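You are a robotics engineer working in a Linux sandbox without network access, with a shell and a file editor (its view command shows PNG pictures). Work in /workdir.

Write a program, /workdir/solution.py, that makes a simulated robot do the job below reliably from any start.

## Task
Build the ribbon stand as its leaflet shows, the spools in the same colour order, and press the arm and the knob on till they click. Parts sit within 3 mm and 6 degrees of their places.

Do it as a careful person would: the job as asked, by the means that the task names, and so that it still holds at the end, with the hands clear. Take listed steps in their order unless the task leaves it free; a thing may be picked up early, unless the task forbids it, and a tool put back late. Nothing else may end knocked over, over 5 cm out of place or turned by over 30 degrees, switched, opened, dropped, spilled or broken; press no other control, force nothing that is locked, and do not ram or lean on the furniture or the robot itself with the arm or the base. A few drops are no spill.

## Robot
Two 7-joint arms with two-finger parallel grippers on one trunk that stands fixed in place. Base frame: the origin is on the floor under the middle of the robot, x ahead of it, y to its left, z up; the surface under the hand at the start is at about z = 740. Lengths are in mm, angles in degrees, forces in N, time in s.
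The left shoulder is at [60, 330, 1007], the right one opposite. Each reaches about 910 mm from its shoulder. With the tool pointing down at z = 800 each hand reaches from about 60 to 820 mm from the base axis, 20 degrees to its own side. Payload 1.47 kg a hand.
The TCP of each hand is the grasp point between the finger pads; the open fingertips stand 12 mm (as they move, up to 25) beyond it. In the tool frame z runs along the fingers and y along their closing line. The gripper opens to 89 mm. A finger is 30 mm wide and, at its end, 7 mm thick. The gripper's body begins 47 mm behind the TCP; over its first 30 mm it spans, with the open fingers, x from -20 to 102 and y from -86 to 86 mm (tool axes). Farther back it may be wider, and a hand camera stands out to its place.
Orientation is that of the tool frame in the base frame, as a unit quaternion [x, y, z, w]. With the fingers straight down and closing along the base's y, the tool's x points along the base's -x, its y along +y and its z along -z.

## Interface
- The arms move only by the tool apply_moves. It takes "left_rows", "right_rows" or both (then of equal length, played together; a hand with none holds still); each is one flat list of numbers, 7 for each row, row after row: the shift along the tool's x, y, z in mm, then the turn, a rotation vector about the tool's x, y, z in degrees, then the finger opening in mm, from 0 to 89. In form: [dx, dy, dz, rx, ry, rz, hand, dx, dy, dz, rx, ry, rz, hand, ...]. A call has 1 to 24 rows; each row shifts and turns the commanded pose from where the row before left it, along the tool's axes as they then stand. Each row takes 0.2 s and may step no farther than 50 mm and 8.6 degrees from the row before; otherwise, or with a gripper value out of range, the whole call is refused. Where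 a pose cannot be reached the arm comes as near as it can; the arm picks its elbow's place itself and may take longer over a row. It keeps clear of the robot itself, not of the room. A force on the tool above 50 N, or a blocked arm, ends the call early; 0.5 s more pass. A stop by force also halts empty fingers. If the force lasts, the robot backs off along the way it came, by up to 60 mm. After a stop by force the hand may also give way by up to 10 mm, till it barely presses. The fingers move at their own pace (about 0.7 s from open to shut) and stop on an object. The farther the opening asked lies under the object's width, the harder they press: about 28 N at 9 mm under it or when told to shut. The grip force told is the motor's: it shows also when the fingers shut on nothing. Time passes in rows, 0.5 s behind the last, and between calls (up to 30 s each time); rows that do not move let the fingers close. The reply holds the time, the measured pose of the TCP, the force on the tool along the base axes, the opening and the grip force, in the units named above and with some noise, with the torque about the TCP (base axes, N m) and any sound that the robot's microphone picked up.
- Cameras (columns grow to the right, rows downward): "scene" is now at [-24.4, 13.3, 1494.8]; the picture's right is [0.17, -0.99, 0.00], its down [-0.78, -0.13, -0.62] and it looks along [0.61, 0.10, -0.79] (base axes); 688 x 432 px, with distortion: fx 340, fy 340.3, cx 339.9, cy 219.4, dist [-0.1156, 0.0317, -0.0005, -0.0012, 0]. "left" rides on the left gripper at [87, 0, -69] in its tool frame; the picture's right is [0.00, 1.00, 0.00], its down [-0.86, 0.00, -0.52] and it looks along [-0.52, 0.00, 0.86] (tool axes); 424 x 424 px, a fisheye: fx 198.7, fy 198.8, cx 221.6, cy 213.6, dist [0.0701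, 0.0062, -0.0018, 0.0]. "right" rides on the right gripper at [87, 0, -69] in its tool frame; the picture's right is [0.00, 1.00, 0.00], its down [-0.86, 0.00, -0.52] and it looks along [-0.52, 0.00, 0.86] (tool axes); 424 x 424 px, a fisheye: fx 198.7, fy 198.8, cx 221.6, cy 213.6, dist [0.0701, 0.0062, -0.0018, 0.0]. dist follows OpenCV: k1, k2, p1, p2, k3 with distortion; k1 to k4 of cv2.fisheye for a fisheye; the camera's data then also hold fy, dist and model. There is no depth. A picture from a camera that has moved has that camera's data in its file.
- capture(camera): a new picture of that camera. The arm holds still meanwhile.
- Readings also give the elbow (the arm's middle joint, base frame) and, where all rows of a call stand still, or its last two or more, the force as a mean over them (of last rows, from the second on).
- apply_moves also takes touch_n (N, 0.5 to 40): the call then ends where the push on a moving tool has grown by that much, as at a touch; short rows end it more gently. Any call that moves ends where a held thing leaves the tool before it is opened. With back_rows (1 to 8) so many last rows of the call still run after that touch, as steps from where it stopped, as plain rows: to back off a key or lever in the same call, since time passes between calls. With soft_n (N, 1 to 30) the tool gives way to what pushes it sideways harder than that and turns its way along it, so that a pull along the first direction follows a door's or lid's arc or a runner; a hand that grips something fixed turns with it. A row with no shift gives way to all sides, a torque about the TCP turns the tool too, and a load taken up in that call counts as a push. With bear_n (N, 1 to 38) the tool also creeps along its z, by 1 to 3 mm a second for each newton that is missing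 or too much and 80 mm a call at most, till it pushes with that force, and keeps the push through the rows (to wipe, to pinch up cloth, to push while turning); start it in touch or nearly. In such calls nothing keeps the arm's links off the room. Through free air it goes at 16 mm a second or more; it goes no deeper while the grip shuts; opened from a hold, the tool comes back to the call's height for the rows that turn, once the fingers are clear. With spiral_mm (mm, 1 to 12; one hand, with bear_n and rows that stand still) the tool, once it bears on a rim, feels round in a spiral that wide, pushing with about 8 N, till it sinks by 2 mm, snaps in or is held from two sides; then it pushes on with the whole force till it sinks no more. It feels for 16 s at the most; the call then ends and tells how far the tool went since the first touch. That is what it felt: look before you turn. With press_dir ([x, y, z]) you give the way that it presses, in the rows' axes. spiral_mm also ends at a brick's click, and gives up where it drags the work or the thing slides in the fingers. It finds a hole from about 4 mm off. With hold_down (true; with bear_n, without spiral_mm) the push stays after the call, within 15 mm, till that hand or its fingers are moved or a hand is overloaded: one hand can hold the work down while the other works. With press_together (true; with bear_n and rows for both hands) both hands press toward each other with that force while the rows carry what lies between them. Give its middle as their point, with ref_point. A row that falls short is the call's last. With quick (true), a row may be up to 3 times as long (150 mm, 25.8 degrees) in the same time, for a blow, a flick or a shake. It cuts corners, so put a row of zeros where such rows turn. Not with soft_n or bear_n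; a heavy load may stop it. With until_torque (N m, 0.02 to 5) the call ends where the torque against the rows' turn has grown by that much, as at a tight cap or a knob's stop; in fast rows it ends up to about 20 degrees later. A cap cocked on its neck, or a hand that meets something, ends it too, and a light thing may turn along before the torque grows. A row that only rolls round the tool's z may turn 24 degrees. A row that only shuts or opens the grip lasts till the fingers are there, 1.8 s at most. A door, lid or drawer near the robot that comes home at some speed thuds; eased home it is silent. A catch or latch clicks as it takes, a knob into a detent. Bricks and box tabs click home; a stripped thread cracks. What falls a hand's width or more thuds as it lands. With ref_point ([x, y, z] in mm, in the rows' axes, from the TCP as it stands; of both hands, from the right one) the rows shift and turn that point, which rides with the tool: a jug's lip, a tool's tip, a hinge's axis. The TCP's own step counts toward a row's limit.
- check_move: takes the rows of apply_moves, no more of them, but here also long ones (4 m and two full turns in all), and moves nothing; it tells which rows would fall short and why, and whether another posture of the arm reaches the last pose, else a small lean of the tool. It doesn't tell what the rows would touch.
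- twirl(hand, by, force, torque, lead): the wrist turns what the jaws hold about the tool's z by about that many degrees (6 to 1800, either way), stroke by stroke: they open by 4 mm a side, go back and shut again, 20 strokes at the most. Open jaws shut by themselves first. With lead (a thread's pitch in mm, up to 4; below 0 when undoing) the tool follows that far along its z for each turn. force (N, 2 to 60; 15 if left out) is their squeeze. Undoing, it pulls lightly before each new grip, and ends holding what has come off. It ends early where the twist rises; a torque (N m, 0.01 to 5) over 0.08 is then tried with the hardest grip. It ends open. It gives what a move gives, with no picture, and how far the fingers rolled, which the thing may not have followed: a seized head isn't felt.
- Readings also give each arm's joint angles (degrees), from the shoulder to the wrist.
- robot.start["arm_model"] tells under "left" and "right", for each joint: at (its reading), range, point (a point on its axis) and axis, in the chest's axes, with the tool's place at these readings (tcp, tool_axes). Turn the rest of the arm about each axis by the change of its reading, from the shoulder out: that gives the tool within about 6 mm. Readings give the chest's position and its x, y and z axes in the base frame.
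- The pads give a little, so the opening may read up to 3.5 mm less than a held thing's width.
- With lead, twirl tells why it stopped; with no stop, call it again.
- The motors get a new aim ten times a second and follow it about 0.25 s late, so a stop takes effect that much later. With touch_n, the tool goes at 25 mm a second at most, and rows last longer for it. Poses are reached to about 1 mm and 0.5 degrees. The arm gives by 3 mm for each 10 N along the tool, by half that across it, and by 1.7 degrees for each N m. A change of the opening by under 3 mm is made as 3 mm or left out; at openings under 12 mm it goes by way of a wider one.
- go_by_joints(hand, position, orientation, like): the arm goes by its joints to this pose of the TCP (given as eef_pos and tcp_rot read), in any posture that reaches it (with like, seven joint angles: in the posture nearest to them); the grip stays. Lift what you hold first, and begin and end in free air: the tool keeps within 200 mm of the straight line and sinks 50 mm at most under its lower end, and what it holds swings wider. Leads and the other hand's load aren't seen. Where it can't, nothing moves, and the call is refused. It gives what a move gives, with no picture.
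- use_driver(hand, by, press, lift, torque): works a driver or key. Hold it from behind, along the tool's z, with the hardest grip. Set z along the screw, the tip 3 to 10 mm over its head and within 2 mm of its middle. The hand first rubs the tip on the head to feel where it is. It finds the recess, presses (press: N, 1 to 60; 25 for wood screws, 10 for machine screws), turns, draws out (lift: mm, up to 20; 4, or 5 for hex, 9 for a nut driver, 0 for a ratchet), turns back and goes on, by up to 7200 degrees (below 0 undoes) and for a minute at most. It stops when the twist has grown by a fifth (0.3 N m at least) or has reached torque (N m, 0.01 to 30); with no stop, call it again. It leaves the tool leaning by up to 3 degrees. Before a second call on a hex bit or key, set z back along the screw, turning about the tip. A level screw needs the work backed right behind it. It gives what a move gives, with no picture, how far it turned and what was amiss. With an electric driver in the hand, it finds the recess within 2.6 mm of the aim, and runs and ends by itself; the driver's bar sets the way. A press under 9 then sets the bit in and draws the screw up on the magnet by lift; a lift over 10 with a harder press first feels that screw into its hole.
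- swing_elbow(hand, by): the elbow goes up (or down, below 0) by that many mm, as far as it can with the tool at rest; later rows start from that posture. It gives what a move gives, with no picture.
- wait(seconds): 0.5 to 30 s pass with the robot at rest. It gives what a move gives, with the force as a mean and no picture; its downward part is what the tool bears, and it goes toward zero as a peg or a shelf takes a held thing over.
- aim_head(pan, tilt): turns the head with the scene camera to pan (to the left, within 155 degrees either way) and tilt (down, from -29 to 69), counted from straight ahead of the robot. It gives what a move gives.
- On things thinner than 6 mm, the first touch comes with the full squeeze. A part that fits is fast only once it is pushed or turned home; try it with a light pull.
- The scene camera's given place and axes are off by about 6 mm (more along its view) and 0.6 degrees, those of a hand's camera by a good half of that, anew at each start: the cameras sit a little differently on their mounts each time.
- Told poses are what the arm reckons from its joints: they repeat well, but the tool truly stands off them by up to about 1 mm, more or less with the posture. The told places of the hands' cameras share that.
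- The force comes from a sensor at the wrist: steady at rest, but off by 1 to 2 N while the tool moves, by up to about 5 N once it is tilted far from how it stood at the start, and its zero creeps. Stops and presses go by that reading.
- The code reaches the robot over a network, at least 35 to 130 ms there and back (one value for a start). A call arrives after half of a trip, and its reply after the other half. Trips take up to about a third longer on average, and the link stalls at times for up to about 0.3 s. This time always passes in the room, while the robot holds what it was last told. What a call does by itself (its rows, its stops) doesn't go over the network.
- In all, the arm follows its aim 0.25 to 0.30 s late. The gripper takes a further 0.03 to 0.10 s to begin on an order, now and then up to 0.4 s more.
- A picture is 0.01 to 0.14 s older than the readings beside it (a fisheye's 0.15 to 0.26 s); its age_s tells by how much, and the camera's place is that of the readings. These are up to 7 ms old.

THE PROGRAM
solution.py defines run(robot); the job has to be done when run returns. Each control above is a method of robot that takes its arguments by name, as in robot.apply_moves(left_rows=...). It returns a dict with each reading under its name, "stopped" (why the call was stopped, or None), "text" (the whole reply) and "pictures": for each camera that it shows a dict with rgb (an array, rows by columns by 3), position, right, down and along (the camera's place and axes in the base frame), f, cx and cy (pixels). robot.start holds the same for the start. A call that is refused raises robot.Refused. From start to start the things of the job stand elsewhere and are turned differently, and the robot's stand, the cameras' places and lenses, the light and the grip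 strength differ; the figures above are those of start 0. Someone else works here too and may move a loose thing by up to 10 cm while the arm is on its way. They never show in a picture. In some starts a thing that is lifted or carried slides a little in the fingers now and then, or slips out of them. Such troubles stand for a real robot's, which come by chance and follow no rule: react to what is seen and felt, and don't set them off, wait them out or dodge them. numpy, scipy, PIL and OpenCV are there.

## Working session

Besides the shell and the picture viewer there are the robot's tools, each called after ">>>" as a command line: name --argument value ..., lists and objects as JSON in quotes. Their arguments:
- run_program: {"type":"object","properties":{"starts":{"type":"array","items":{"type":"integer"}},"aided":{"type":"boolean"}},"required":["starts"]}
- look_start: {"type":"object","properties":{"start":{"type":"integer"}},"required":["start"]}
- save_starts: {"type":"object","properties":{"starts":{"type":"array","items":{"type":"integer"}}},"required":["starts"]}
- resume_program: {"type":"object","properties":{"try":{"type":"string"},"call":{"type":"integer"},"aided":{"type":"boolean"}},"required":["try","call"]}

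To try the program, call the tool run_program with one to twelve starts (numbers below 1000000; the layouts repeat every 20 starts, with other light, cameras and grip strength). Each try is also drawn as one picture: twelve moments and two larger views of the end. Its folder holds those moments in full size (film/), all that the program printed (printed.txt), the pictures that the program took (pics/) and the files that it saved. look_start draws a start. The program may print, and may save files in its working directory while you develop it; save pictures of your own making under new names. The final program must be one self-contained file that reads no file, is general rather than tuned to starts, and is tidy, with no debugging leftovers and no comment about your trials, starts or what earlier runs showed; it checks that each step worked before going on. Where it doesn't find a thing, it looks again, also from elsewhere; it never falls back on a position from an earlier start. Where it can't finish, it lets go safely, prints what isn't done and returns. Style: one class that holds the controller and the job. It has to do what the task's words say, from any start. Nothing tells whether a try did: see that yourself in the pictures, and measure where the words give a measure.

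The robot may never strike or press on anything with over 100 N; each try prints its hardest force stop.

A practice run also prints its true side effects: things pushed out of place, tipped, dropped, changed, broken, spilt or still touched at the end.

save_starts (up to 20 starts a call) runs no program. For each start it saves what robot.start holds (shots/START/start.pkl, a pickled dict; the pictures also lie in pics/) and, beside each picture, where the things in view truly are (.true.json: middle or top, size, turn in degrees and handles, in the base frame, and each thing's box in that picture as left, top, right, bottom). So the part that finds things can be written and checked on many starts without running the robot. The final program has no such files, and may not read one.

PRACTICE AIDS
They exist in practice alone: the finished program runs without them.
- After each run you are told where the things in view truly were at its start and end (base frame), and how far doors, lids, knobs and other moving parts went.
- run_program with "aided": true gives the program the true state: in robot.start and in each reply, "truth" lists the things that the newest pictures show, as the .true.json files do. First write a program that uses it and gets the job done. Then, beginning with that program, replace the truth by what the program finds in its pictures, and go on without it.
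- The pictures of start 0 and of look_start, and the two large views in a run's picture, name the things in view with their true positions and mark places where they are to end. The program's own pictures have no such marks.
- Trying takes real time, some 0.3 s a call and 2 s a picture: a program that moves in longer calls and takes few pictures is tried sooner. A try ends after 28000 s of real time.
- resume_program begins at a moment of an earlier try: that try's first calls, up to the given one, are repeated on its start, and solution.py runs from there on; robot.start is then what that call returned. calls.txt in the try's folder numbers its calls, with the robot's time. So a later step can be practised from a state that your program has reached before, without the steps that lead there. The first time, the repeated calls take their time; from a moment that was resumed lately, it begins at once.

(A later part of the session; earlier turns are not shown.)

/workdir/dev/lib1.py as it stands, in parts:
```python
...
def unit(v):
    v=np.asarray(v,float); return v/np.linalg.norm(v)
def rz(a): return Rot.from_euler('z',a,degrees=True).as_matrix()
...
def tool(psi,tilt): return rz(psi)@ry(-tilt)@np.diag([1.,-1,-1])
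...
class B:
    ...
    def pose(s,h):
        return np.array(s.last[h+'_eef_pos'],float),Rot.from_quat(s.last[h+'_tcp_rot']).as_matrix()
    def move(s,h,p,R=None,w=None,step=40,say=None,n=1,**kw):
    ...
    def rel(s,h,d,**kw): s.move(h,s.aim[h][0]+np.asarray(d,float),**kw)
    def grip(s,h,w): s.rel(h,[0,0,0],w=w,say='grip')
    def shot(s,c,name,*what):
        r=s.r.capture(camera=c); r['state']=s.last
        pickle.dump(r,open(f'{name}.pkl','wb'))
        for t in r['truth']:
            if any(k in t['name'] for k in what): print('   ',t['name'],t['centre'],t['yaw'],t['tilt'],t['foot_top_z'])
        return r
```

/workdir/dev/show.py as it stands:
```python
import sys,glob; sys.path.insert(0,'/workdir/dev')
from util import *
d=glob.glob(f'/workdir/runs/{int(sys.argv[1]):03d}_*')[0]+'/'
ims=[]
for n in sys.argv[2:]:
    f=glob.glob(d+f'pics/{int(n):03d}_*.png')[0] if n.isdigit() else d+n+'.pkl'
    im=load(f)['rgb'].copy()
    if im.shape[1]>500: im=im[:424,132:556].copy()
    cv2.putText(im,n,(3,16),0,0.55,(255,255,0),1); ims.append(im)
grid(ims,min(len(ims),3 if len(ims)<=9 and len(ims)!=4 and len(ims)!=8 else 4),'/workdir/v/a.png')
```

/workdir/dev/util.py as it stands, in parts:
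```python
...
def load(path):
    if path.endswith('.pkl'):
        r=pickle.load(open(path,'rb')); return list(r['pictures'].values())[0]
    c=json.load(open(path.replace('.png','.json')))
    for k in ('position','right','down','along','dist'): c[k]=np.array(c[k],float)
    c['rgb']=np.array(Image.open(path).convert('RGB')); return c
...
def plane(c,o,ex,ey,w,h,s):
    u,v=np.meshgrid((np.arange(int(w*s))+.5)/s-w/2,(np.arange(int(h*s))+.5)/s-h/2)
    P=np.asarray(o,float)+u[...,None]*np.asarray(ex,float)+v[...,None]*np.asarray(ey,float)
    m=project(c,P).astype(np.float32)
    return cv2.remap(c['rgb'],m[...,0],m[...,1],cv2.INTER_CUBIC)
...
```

>>> resume_program --try "009_start1" --call 123 --aided true

```text
start 1: the program ran to its end; ended at 224 s after 47 calls; force stops 0; side effects: satin red is still touched; picture: runs/010_start1/film.png
truly, at the start (base frame, mm): ribbon stand plinth middle [534.0, 88.0, 754.0], turned -87.0 degrees; ribbon stand upright middle [497.0, 229.0, 751.0], turned 178.0 degrees; satin ribbon spool middle [409.0, 445.0, 750.0], turned 59.0 degrees; satin ribbon spool middle [531.0, 353.0, 750.0], turned 35.0 degrees; satin ribbon spool middle [508.0, 455.0, 750.0], turned 94.0 degrees; satin ribbon spool middle [321.0, 213.0, 750.0], turned 91.0 degrees; satin ribbon spool middle [379.0, 340.0, 750.0], turned 40.0 degrees; ribbon stand arm middle [315.0, 84.0, 760.0], turned -1.0 degrees; ribbon stand knob middle [382.0, 118.0, 750.0], turned 57.0 degrees; dowel rest middle [316.0, 78.0, 750.0], turned -90.0 degrees; ribbon stand leaflet middle [715.0, 227.0, 873.0], turned -92.0 degrees; pressure cup middle [382.0, -155.0, 747.0], turned -90.0 degrees; waxer thumb nut middle [382.0, -235.0, 747.0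], turned -90.0 degrees
truly, at the end (base frame, mm): ribbon stand plinth middle [481.0, 52.0, 754.0], turned 93.0 degrees; ribbon stand upright middle [485.0, -13.0, 803.0], turned -87.0 degrees; satin ribbon spool middle [471.0, 183.0, 842.0], turned -177.0 degrees; satin ribbon spool middle [531.0, 353.0, 750.0], turned 35.0 degrees; satin ribbon spool middle [508.0, 455.0, 750.0], turned 94.0 degrees; satin ribbon spool middle [321.0, 213.0, 750.0], turned 91.0 degrees; satin ribbon spool middle [379.0, 340.0, 750.0], turned 40.0 degrees; ribbon stand arm middle [481.0, 51.0, 834.0], turned -156.0 degrees; ribbon stand knob middle [382.0, 118.0, 750.0], turned 57.0 degrees; pressure cup middle [382.0, -155.0, 747.0], turned -90.0 degrees; dowel rest middle [315.0, 78.0, 750.0], turned -90.0 degrees; waxer thumb nut middle [382.0, -235.0, 747.0], turned -90.0 degrees; ribbon stand leaflet middle [715.0, 227.0, 873.0], turned -92.0 degrees; worn wax ring middle [382.0, -315.0, 748.0], turned -90.0 degrees; yarn waxer leaflet middle [721.0, -295.0, 873.0], turned -90.0 degrees; new wax ring middle [492.0, -385.0, 748.0], turned -90.0 degrees
-62.5, 836.8] [-2.0, 17.4, 3.7] -11.9 
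32.9 -2.6 0.8 [-63.6, 837.0] [-3.2, 19.5, 4.7] -13.5 
34.4 -2.8 1.1 [-64.9, 837.0] [-3.3, 21.4, 5.1] -15.2 
35.7 -3.1 1.1 [-66.2, 836.9] [-3.3, 23.6, 5.4] -17.0 
39.7 -3.4 0.5 [-67.4, 837.1] [-1.6, 21.2, 4.1] -18.7 
41.2 -3.9 0.5 [-68.2, 837.0] [-3.6, 25.0, 4.8] -19.5 
42.4 -3.8 0.2 [-68.7, 837.0] [-3.3, 26.4, 4.3] -20.4 
45.1 -4.2 0.0 [-69.0, 837.1] [-3.0, 26.7, 3.5] -20.6 
48.0 -4.1 -0.8 [-69.2, 837.1] [-1.5, 26.0, 1.9] -21.0 
50.1 -4.2 -1.3 [-69.5, 837.1] [-1.7, 26.3, 2.1] -21.3 
52.9 -4.3 -1.3 [-69.9, 837.1] [-1.7, 26.8, 0.9] -21.9 
    ribbon stand upright [490.0, -28.0, 804.0] 123.0 88 [748.0, 860.0]
    ribbon stand arm [486.0, 33.0, 839.0] 164.0 88 [826.0, 852.0]
47.2 -2.8 -1.4 [-64.3, 837.7] [1.6, 14.0, -2.9] -14.5 
43.4 -1.8 -1.3 [-60.5, 838.1] [1.1, 9.0, -3.1] -9.9 
40.8 -1.0 -0.6 [-58.2, 838.4] [0.9, 6.2, -3.6] -6.8 
39.4 -0.9 -0.5 [-56.7, 838.4] [1.2, 3.9, -3.3] -4.7 
38.2 -0.2 -0.1 [-55.7, 838.2] [1.0, 2.9, -2.9] -3.3 
grip left at [482.5  30.5 855.2] err [0.1 2.9 1.7] 0.5 FL [0.2, 0.3, 0.1] FR [-0.7, 0.9, -0.9] w 40.3 t 208.4 []
    ribbon stand plinth [481.0, 52.0, 754.0] 93.0 0 [740.0, 768.0]
    ribbon stand upright [485.0, -13.0, 803.0] -87.0 92 [748.0, 859.0]
    ribbon stand arm [481.0, 51.0, 834.0] -156.0 92 [821.0, 847.0]
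None left at [417.3 349.7 928.8] err [-2.7 -0.3 -1.2] 0.4 FL [0.2, 0.6, 0.1] FR [-0.9, 0.9, -1.1] w 40.3 t 211.9 []
None left at [401.2 441.2 816.1] err [-2.2 -0.6 -1.4] 0.3 FL [0.1, 0.6, -0.1] FR [-0.8, 1.0, -1.0] w 76.3 t 215.0 []
None left at [400.7 440.5 766.3] err [-2.7 -1.3 -1.2] 0.4 FL [0.1, -0.4, -0.1] FR [-0.9, 1.1, -1.2] w 76.3 t 216.8 []
grip left at [401.  440.8 766.6] err [-2.4 -1.  -0.9] 0.6 FL [0.2, 0.0, 0.1] FR [-0.9, 1.1, -1.1] w 56.0 t 218.5 []
[-14.01742316   0.35827472  24.34303775]
None left at [400.8 441.2 846.7] err [-2.6 -0.6 -0.8] 0.6 FL [0.4, 0.5, -0.5] FR [-1.1, 1.0, -1.0] w 56.0 t 220.0 []
hover left at [469.5 198.9 849.5] err [-0.5 -1.1 -0.5] 0.4 FL [0.0, 0.1, -0.5] FR [-0.6, 1.0, -1.0] w 56.0 t 223.7 []
    satin ribbon spool [471.0, 183.0, 842.0] -177.0 90 [804.0, 880.0]
    satin ribbon spool [531.0, 353.0, 750.0] 35.0 0 [740.0, 760.0]
    satin ribbon spool [508.0, 455.0, 750.0] 94.0 0 [740.0, 760.0]
    satin ribbon spool [321.0, 213.0, 750.0] 91.0 0 [740.0, 760.0]
    satin ribbon spool [379.0, 340.0, 750.0] 40.0 0 [740.0, 760.0]
    ribbon stand arm [481.0, 51.0, 834.0] -156.0 92 [821.0, 847.0]
[105.1, -18.8, -101.9, 140.8, 38.9, 37.8, 63.5]
```

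```bash
cd /workdir; python3 dev/show.py 10 a6 a7 s1 s2 s3 s4; tail -1 runs/010_start1/calls.txt
```

```text
170 223.9 s capture
```

View /workdir/v/a.png

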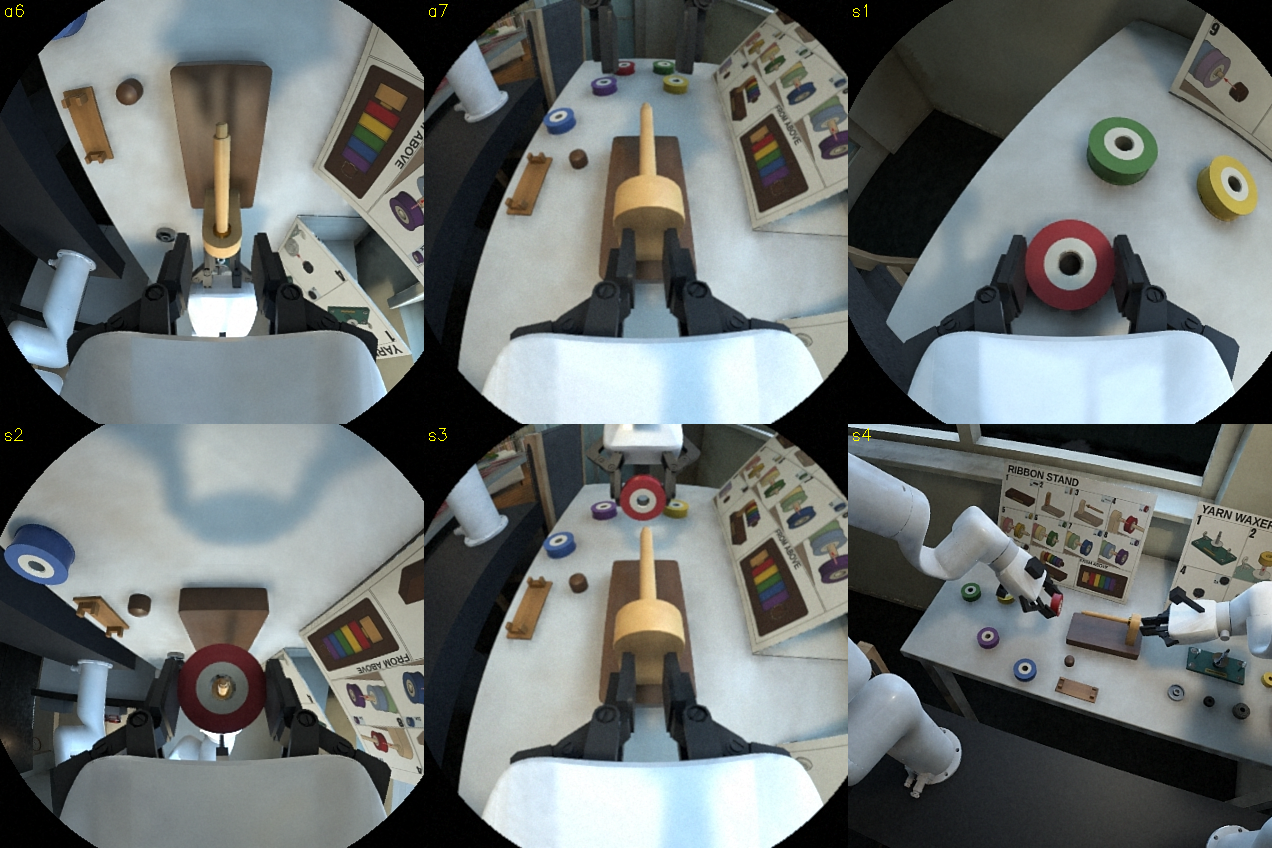

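```bash
cd /workdir
head -16 runs/010_start1/printed.txt; grep -ci click runs/010_start1/printed.txt
```

```text
2.3 0.5 1.0 [-53.6, 837.3] [0.5, -0.1, -0.1] 0.9 
5.4 -0.3 0.8 [-53.6, 837.3] [0.6, 0.2, -0.4] 1.0 
7.8 0.2 0.2 [-54.7, 837.4] [0.7, 1.8, -1.1] -0.5 
11.7 0.2 0.3 [-53.4, 837.3] [0.6, 0.6, -1.2] 0.7 
14.1 0.6 0.1 [-53.8, 837.3] [0.4, 0.3, -1.2] 0.6 
17.8 -0.7 0.4 [-53.8, 837.4] [0.2, 0.5, -1.2] 0.5 
20.5 -0.4 0.3 [-53.9, 837.3] [-0.2, 0.9, -1.0] 0.2 
21.9 -0.2 0.4 [-54.6, 836.8] [0.3, 2.6, -0.6] -1.6 
23.6 -0.7 0.3 [-56.1, 836.6] [0.2, 4.6, 0.2] -3.2 
25.2 -1.2 0.1 [-57.5, 836.8] [-1.2, 8.5, 1.8] -4.8 
26.0 -1.3 0.3 [-58.6, 836.5] [0.0, 9.7, 0.7] -6.4 
28.1 -1.7 0.1 [-60.4, 836.8] [-1.4, 12.7, 1.6] -9.0 
29.9 -1.7 0.6 [-61.0, 837.0] [-1.4, 14.7, 2.6] -10.2 {'heard': 'snap'}
31.6 -2.1 0.7 [-62.5, 836.8] [-2.0, 17.4, 3.7] -11.9 
32.9 -2.6 0.8 [-63.6, 837.0] [-3.2, 19.5, 4.7] -13.5 
34.4 -2.8 1.1 [-64.9, 837.0] [-3.3, 21.4, 5.1] -15.2 
0
```

```bash
cd /workdir
cat dev/lib1.py > solution.py; cat >> solution.py <<'EOF'
import io,contextlib
def run(robot):
    b=B(robot)
    a=rz(93)[:,0]; s=rz(93)[:,1]; p0,R=b.aim['left']
    def quiet(f,*k,**kw):
        with contextlib.redirect_stdout(io.StringIO()): f(*k,**kw)
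    ct=R.T@(np.array([471,183,842.])-p0); print(ct); ct[1]=0
    tip=np.array([477.4,119,831.4]); ax=unit(a-Z*0.04)
    R=tool(93,-43.3)
    def scan(p0,R,offs,deep):
      for u,v in offs:
        with contextlib.redirect_stdout(io.StringIO()):
            b.move('left',p0+ax*4+s*u+Z*v,R)
            e0=b.pose('left')[0]-p0
            b.move('left',p0-ax*deep+s*u+Z*v,R,step=1.5,touch_n=4)
        e=b.pose('left')[0]-p0
        print(u,v,'from',round(e0@s,1),round(e0[2],1),'to',round(e@s,1),round(e[2],1),'depth',round(-e@a,1),b.last['right_eef_pos'][1],b.last['left_ft_force'],b.last['right_ft_force'],bool(b.last['stopped']),b.last.get('heard'))
        quiet(b.move,'left',p0+ax*10+s*u+Z*v,R,step=4); b.aim['left']=b.pose('left')
    p0=tip+ax*10-R@ct
    b.move('left',p0+ax*15,R); b.aim['left']=b.pose('left'); b.shot('left','t0','arm')
    scan(p0,R,[(0,0),(1,0),(-1,0),(0,1),(0,-1),(2,0),(0,2),(-2,0),(0,-2)],15)
    b.shot('left','t1','arm','upright')
    b.move('left',p0+ax*4,R)
    quiet(b.move,'left',p0-ax*113,R,step=5,touch_n=4); b.shot('left','t2','arm','upright');b.shot('right','t3','spool')
    print('depth',(p0-b.pose('left')[0])@ax,b.last['stopped'])
    b.grip('left',70); b.move('left',p0+ax*20,R); b.shot('right','t4','spool','arm')
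    b.rel('left',Z*60); b.aim['left']=b.pose('left')
    K=tool(-30,49); c=np.array([382,118,742.]); p=c-K@[-15,0,25]
    b.move('left',p+Z*90+[-20,30,0],K,44);  b.aim['left']=b.pose('left'); b.move('left',p+Z*30,K,44); b.shot('left','k0')
    b.move('left',p,K,step=15); b.grip('left',0); b.shot('left','k1','knob')
    p,K=b.pose('left'); kt=K.T@(c-2*Z-p); kt[1]=0
    b.rel('left',Z*100+[-20,40,0],step=20)
    p0=tip-R@kt
    b.move('left',p0+ax*60+Z*40,R); b.move('left',p0+ax*20,R); b.shot('left','k2','knob','arm','upright'); b.shot('right','k3','arm')
    scan(p0,R,[(0,0),(1,0),(-1,0),(0,1),(0,-1),(2,0),(0,2),(-2,0),(0,-2)],5)
EOF
```

```text
(no output)
```

>>> resume_program --try "010_start1" --call 170 --aided true

```text
start 1: the program ran to its end; ended at 347 s after 77 calls; force stops 0; side effects: ribbon knob is still touched; picture: runs/011_start1/film.png
truly, at the start (base frame, mm): ribbon stand plinth middle [534.0, 88.0, 754.0], turned -87.0 degrees; ribbon stand upright middle [497.0, 229.0, 751.0], turned 178.0 degrees; satin ribbon spool middle [409.0, 445.0, 750.0], turned 59.0 degrees; satin ribbon spool middle [531.0, 353.0, 750.0], turned 35.0 degrees; satin ribbon spool middle [508.0, 455.0, 750.0], turned 94.0 degrees; satin ribbon spool middle [321.0, 213.0, 750.0], turned 91.0 degrees; satin ribbon spool middle [379.0, 340.0, 750.0], turned 40.0 degrees; ribbon stand arm middle [315.0, 84.0, 760.0], turned -1.0 degrees; ribbon stand knob middle [382.0, 118.0, 750.0], turned 57.0 degrees; dowel rest middle [316.0, 78.0, 750.0], turned -90.0 degrees; ribbon stand leaflet middle [715.0, 227.0, 873.0], turned -92.0 degrees; pressure cup middle [382.0, -155.0, 747.0], turned -90.0 degrees; waxer thumb nut middle [382.0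, -235.0, 747.0], turned -90.0 degrees
truly, at the end (base frame, mm): ribbon stand plinth middle [482.0, 51.0, 754.0], turned 93.0 degrees; ribbon stand upright middle [486.0, -14.0, 803.0], turned -87.0 degrees; satin ribbon spool middle [484.0, 17.0, 834.0], turned -174.0 degrees; satin ribbon spool middle [531.0, 353.0, 750.0], turned 35.0 degrees; satin ribbon spool middle [508.0, 455.0, 750.0], turned 94.0 degrees; satin ribbon spool middle [321.0, 213.0, 750.0], turned 91.0 degrees; satin ribbon spool middle [379.0, 340.0, 750.0], turned 40.0 degrees; ribbon stand arm middle [482.0, 51.0, 834.0], turned -156.0 degrees; ribbon stand knob middle [476.0, 139.0, 829.0], turned -177.0 degrees; pressure cup middle [382.0, -155.0, 747.0], turned -90.0 degrees; dowel rest middle [315.0, 78.0, 750.0], turned -90.0 degrees; waxer thumb nut middle [382.0, -235.0, 747.0], turned -90.0 degrees; ribbon stand leaflet middle [715.0, 227.0, 873.0], turned -92.0 degrees; worn wax ring middle [382.0, -315.0, 748.0], turned -90.0 degrees; yarn waxer leaflet middle [721.0, -295.0, 873.0], turned -90.0 degrees; new wax ring middle [492.0, -385.0, 748.0], turned -90.0 degrees
11.2 -53.6 [0.5, 0.8, 0.5] [-1.0, 1.1, -0.8] True None
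    ribbon stand upright [486.0, -13.0, 803.0] -87.0 92 [748.0, 859.0]
    ribbon stand arm [482.0, 51.0, 834.0] -156.0 92 [821.0, 847.0]
    ribbon stand upright [486.0, -13.0, 803.0] -87.0 92 [748.0, 859.0]
    ribbon stand arm [482.0, 51.0, 834.0] -156.0 92 [821.0, 847.0]
    satin ribbon spool [483.0, 16.0, 836.0] -175.0 92 [797.0, 874.0]
    satin ribbon spool [531.0, 353.0, 750.0] 35.0 0 [740.0, 760.0]
    satin ribbon spool [508.0, 455.0, 750.0] 94.0 0 [740.0, 760.0]
    satin ribbon spool [321.0, 213.0, 750.0] 91.0 0 [740.0, 760.0]
    satin ribbon spool [379.0, 340.0, 750.0] 40.0 0 [740.0, 760.0]
depth 113.17897328924404 None
grip left at [481.7  32.5 843. ] err [-0.2 -0.8  0.2] 0.4 FL [0.3, 0.3, -0.1] FR [-0.9, 1.2, -0.9] w 70.0 t 287.7 []
    satin ribbon spool [484.0, 16.0, 834.0] -173.0 92 [796.0, 872.0]
    satin ribbon spool [531.0, 353.0, 750.0] 35.0 0 [740.0, 760.0]
    satin ribbon spool [508.0, 455.0, 750.0] 94.0 0 [740.0, 760.0]
    satin ribbon spool [321.0, 213.0, 750.0] 91.0 0 [740.0, 760.0]
    satin ribbon spool [379.0, 340.0, 750.0] 40.0 0 [740.0, 760.0]
    ribbon stand arm [482.0, 51.0, 834.0] -156.0 92 [821.0, 847.0]
grip left at [373.4 122.7 769.3] err [-0.8  0.2 -0.4] 0.3 FL [0.2, 0.2, 0.2] FR [-0.8, 1.2, -0.8] w 25.9 t 299.4 []
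    ribbon stand knob [382.0, 118.0, 750.0] 57.0 0 [740.0, 761.0]
    ribbon stand upright [486.0, -13.0, 803.0] -87.0 92 [748.0, 859.0]
    ribbon stand arm [482.0, 51.0, 834.0] -156.0 92 [821.0, 847.0]
    ribbon stand knob [476.0, 149.0, 830.0] -177.0 92 [816.0, 844.0]
    ribbon stand arm [482.0, 51.0, 834.0] -156.0 92 [821.0, 847.0]
0 0 from -0.0 -0.8 to -0.1 0.2 depth 3.1 -53.8 [0.0, 1.0, 0.4] [-0.7, 1.1, -0.7] True None
1 0 from 0.6 -0.1 to -0.2 0.8 depth 3.6 -54.2 [0.0, 3.4, 1.1] [-0.8, 0.2, -0.9] False None
-1 0 from -1.4 -0.2 to -1.3 1.1 depth 3.8 -53.8 [0.3, 0.3, -0.4] [-0.8, 1.2, -0.7] True None
0 1 from 0.1 0.9 to -0.4 0.9 depth 4.6 -53.8 [0.5, 0.2, -0.2] [-0.8, 1.1, -0.8] False None
0 -1 from -0.4 -1.3 to 0.1 -0.3 depth 4.5 -53.8 [0.3, 0.7, -0.5] [-0.8, 1.1, -0.8] False None
2 0 from 1.9 -0.2 to 1.3 0.6 depth 2.0 -54.4 [0.3, 0.7, 0.0] [-0.8, 0.8, -0.8] True None
0 2 from 0.3 1.4 to 0.5 1.6 depth 4.5 -54.5 [0.5, 0.2, 0.1] [-0.8, 1.1, -0.8] False None
-2 0 from -1.8 0.4 to -2.1 1.1 depth 3.7 -54.5 [0.0, 3.0, 1.7] [-0.9, 0.9, -1.0] False None
0 -2 from -0.3 -2.6 to -0.7 -2.2 depth 2.3 -54.6 [-0.3, 1.1, -0.1] [-0.9, 0.7, -1.1] True None
```

```bash
cd /workdir; head -14 runs/011_start1/printed.txt; python3 dev/show.py 11 t2 t3 t4 k1 k2 k3; tail -1 runs/011_start1/calls.txt
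```

```text
[-7.4519016   0.74380376 16.97368312]
    ribbon stand arm [481.0, 51.0, 834.0] -156.0 92 [821.0, 847.0]
0 0 from 0.2 0.2 to -0.6 0.3 depth 15.1 -53.6 [0.1, 0.1, -0.1] [-0.8, 1.2, -1.0] False None
1 0 from 0.6 -0.1 to 0.2 0.5 depth 15.6 -53.6 [0.1, 0.1, -0.7] [-0.9, 1.0, -1.0] False None
-1 0 from -0.9 -0.0 to -1.6 1.2 depth 11.9 -53.6 [0.6, 0.1, -0.3] [-0.8, 1.0, -1.1] True None
0 1 from 0.2 0.8 to -0.3 1.6 depth 14.9 -53.6 [0.0, -0.1, 0.0] [-0.8, 1.0, -1.1] False None
0 -1 from 0.3 -1.2 to 0.2 -0.7 depth 11.1 -53.6 [0.2, 0.4, 0.2] [-0.9, 1.2, -1.0] True None
2 0 from 2.3 -0.0 to 1.5 0.4 depth 11.7 -53.7 [0.0, 0.7, -0.3] [-0.9, 0.8, -1.2] True None
0 2 from 1.0 1.8 to -0.2 2.8 depth 15.5 -53.6 [0.1, 0.4, -0.5] [-0.8, 1.2, -1.0] False None
-2 0 from -1.8 -0.0 to -1.6 0.3 depth 11.7 -53.6 [-0.1, 0.1, 0.0] [-0.9, 1.2, -0.8] True None
0 -2 from -0.1 -2.2 to -0.4 -1.0 depth 11.2 -53.6 [0.5, 0.8, 0.5] [-1.0, 1.1, -0.8] True None
    ribbon stand upright [486.0, -13.0, 803.0] -87.0 92 [748.0, 859.0]
    ribbon stand arm [482.0, 51.0, 834.0] -156.0 92 [821.0, 847.0]
    ribbon stand upright [486.0, -13.0, 803.0] -87.0 92 [748.0, 859.0]
247 346.6 s apply_moves
```

View /workdir/v/a.png

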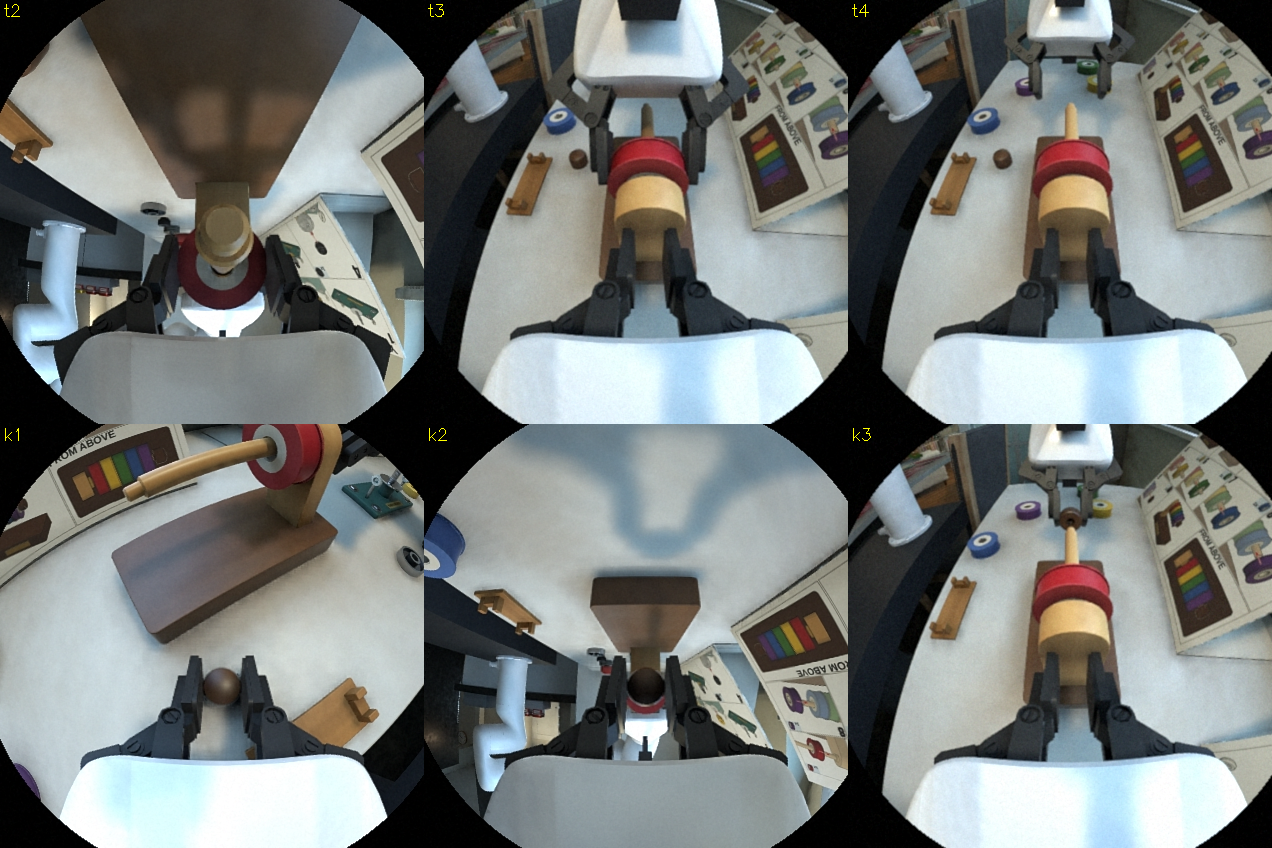

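```bash
cd /workdir
cat dev/lib1.py > solution.py; cat >> solution.py <<'EOF'
import io,contextlib
def run(robot):
    b=B(robot)
    a=rz(93)[:,0]; s=rz(93)[:,1]; p0,R=b.aim['left']; ax=unit(a-Z*0.04)
    def quiet(f,*k,**kw):
        with contextlib.redirect_stdout(io.StringIO()): f(*k,**kw)
    def log(p0):
        e=b.pose('left')[0]-p0
        print(round(-e@a,1),round(e@s,1),round(e[2],1),b.last['right_eef_pos'][1:],b.last['left_ft_force'],b.last['right_ft_force'][1],b.last.get('heard'))
    b.rel('left',Z*2.5); b.rel('left',-ax*12,step=2); log(p0)
    for k in range(24):
        quiet(b.rel,'left',-a*3,step=1.5); log(p0)
        if b.last['left_ft_force'][1]>36 or b.last.get('heard'): break
    b.shot('left','a4','arm','upright','knob'); b.shot('right','a5')
    while b.last['left_ft_force'][1]>3: quiet(b.rel,'left',a*max(1.5,b.last['left_ft_force'][1]*.5),step=2)
    b.grip('left',40); b.aim['left']=b.pose('left'); b.rel('left',Z*60+a*40); b.shot('left','a6','arm','upright','plinth','knob'); b.shot('right','a7')
EOF
```

```text
(no output)
```

>>> resume_program --try "011_start1" --call 247 --aided true

```text
start 1: the program ran to its end; ended at 360 s after 16 calls; force stops 0; side effects: ribbon upright is still touched; picture: runs/012_start1/film.png
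truly, at the start (base frame, mm): ribbon stand plinth middle [534.0, 88.0, 754.0], turned -87.0 degrees; ribbon stand upright middle [497.0, 229.0, 751.0], turned 178.0 degrees; satin ribbon spool middle [409.0, 445.0, 750.0], turned 59.0 degrees; satin ribbon spool middle [531.0, 353.0, 750.0], turned 35.0 degrees; satin ribbon spool middle [508.0, 455.0, 750.0], turned 94.0 degrees; satin ribbon spool middle [321.0, 213.0, 750.0], turned 91.0 degrees; satin ribbon spool middle [379.0, 340.0, 750.0], turned 40.0 degrees; ribbon stand arm middle [315.0, 84.0, 760.0], turned -1.0 degrees; ribbon stand knob middle [382.0, 118.0, 750.0], turned 57.0 degrees; dowel rest middle [316.0, 78.0, 750.0], turned -90.0 degrees; ribbon stand leaflet middle [715.0, 227.0, 873.0], turned -92.0 degrees; pressure cup middle [382.0, -155.0, 747.0], turned -90.0 degrees; waxer thumb nut middle [382.0, -235.0, 747.0], turned -90.0 degrees
truly, at the end (base frame, mm): ribbon stand plinth middle [482.0, 49.0, 754.0], turned 93.0 degrees; ribbon stand upright middle [485.0, -16.0, 803.0], turned -87.0 degrees; satin ribbon spool middle [483.0, 15.0, 834.0], turned -174.0 degrees; satin ribbon spool middle [531.0, 353.0, 750.0], turned 35.0 degrees; satin ribbon spool middle [508.0, 455.0, 750.0], turned 94.0 degrees; satin ribbon spool middle [321.0, 213.0, 750.0], turned 91.0 degrees; satin ribbon spool middle [379.0, 340.0, 750.0], turned 40.0 degrees; ribbon stand arm middle [482.0, 48.0, 834.0], turned -156.0 degrees; ribbon stand knob middle [478.0, 117.0, 832.0], turned -177.0 degrees; pressure cup middle [382.0, -155.0, 747.0], turned -90.0 degrees; waxer thumb nut middle [382.0, -235.0, 747.0], turned -90.0 degrees; dowel rest middle [315.0, 78.0, 750.0], turned -90.0 degrees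; ribbon stand leaflet middle [715.0, 227.0, 873.0], turned -92.0 degrees; worn wax ring middle [382.0, -315.0, 748.0], turned -90.0 degrees; yarn waxer leaflet middle [721.0, -295.0, 873.0], turned -90.0 degrees; new wax ring middle [492.0, -385.0, 748.0], turned -90.0 degrees
11.2 0.5 2.3 [-54.6, 837.1] [0.2, 0.7, -0.5] 1.1 None
13.4 0.2 3.3 [-54.5, 837.1] [0.7, 2.2, 1.2] 1.2 None
17.7 0.8 2.8 [-54.7, 837.1] [0.7, 0.3, -0.1] 1.1 None
19.2 0.5 3.3 [-54.7, 837.1] [0.7, 2.8, 0.8] 1.1 None
21.1 0.1 3.7 [-55.8, 837.0] [-0.4, 5.8, 1.5] -1.1 None
22.6 -0.6 3.2 [-57.2, 837.0] [-0.8, 8.0, 1.6] -3.7 None
24.7 -0.8 3.5 [-58.2, 837.2] [-1.0, 10.0, 1.6] -4.8 snap
    ribbon stand upright [486.0, -18.0, 803.0] -92.0 91 [748.0, 859.0]
    ribbon stand arm [483.0, 45.0, 835.0] -161.0 92 [822.0, 847.0]
    ribbon stand knob [479.0, 115.0, 833.0] -177.0 92 [819.0, 846.0]
grip left at [476.  133.5 840.7] err [-0.7  0.3 -0.4] 0.5 FL [0.3, 0.0, -0.4] FR [-0.9, -1.1, 0.2] w 40.0 t 359.0 []
    ribbon stand plinth [482.0, 49.0, 754.0] 93.0 0 [740.0, 768.0]
    ribbon stand upright [485.0, -16.0, 803.0] -87.0 92 [748.0, 859.0]
    ribbon stand arm [482.0, 48.0, 834.0] -156.0 92 [821.0, 847.0]
    ribbon stand knob [478.0, 117.0, 832.0] -177.0 92 [818.0, 845.0]
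```

```bash
cd /workdir; python3 -c "
import sys; sys.path.insert(0,'dev')
from util import *
c=load('runs/003_start1/l4.pkl')
# undistorted view of FROM ABOVE panel
a=np.radians(27); ey=-np.array([np.sin(a),0,np.cos(a)]); ex=np.array([-np.sin(np.radians(2)),-1,0])
im=plane(c,[638,108,780],ex,ey,170,90,8)
Image.fromarray(np.clip(im.astype(float)*1.9,0,255).astype(np.uint8)).save('v/a.png')
"
```

```text
(no output)
```

View /workdir/v/a.png

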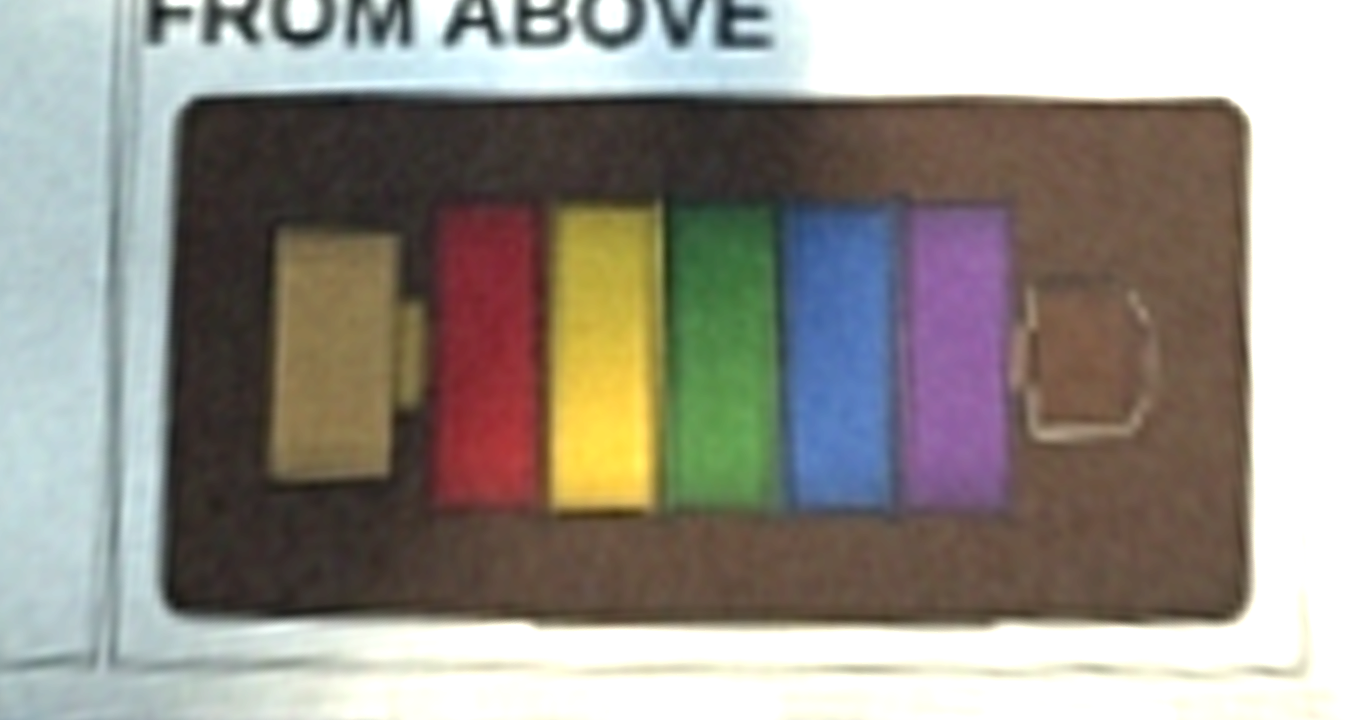

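```bash
cd /workdir
cat dev/lib1.py > solution.py; cat >> solution.py <<'EOF'
import io,contextlib
def run(robot):
  with contextlib.redirect_stdout(io.StringIO()):
    b=B(robot)
    b.move('right',[380,-400,1050],tool(100,0))
    b.move('left',[400,400,1050],tool(170,10)); b.rel('left',[0,0,0],n=2); b.shot('left','v0')
    b.move('left',[400,200,1050],tool(135,10)); b.rel('left',[0,0,0],n=2); b.shot('left','v1')
    b.move('left',[440,370,1030],tool(0,25)); b.rel('left',[0,0,0],n=2); b.shot('left','v2')
    b.move('left',[440,170,1030],tool(0,25)); b.rel('left',[0,0,0],n=2); b.shot('left','v3')
    b.move('left',[420,0,1030],tool(0,25)); b.rel('left',[0,0,0],n=2); b.shot('left','v4')
EOF
```

```text
(no output)
```

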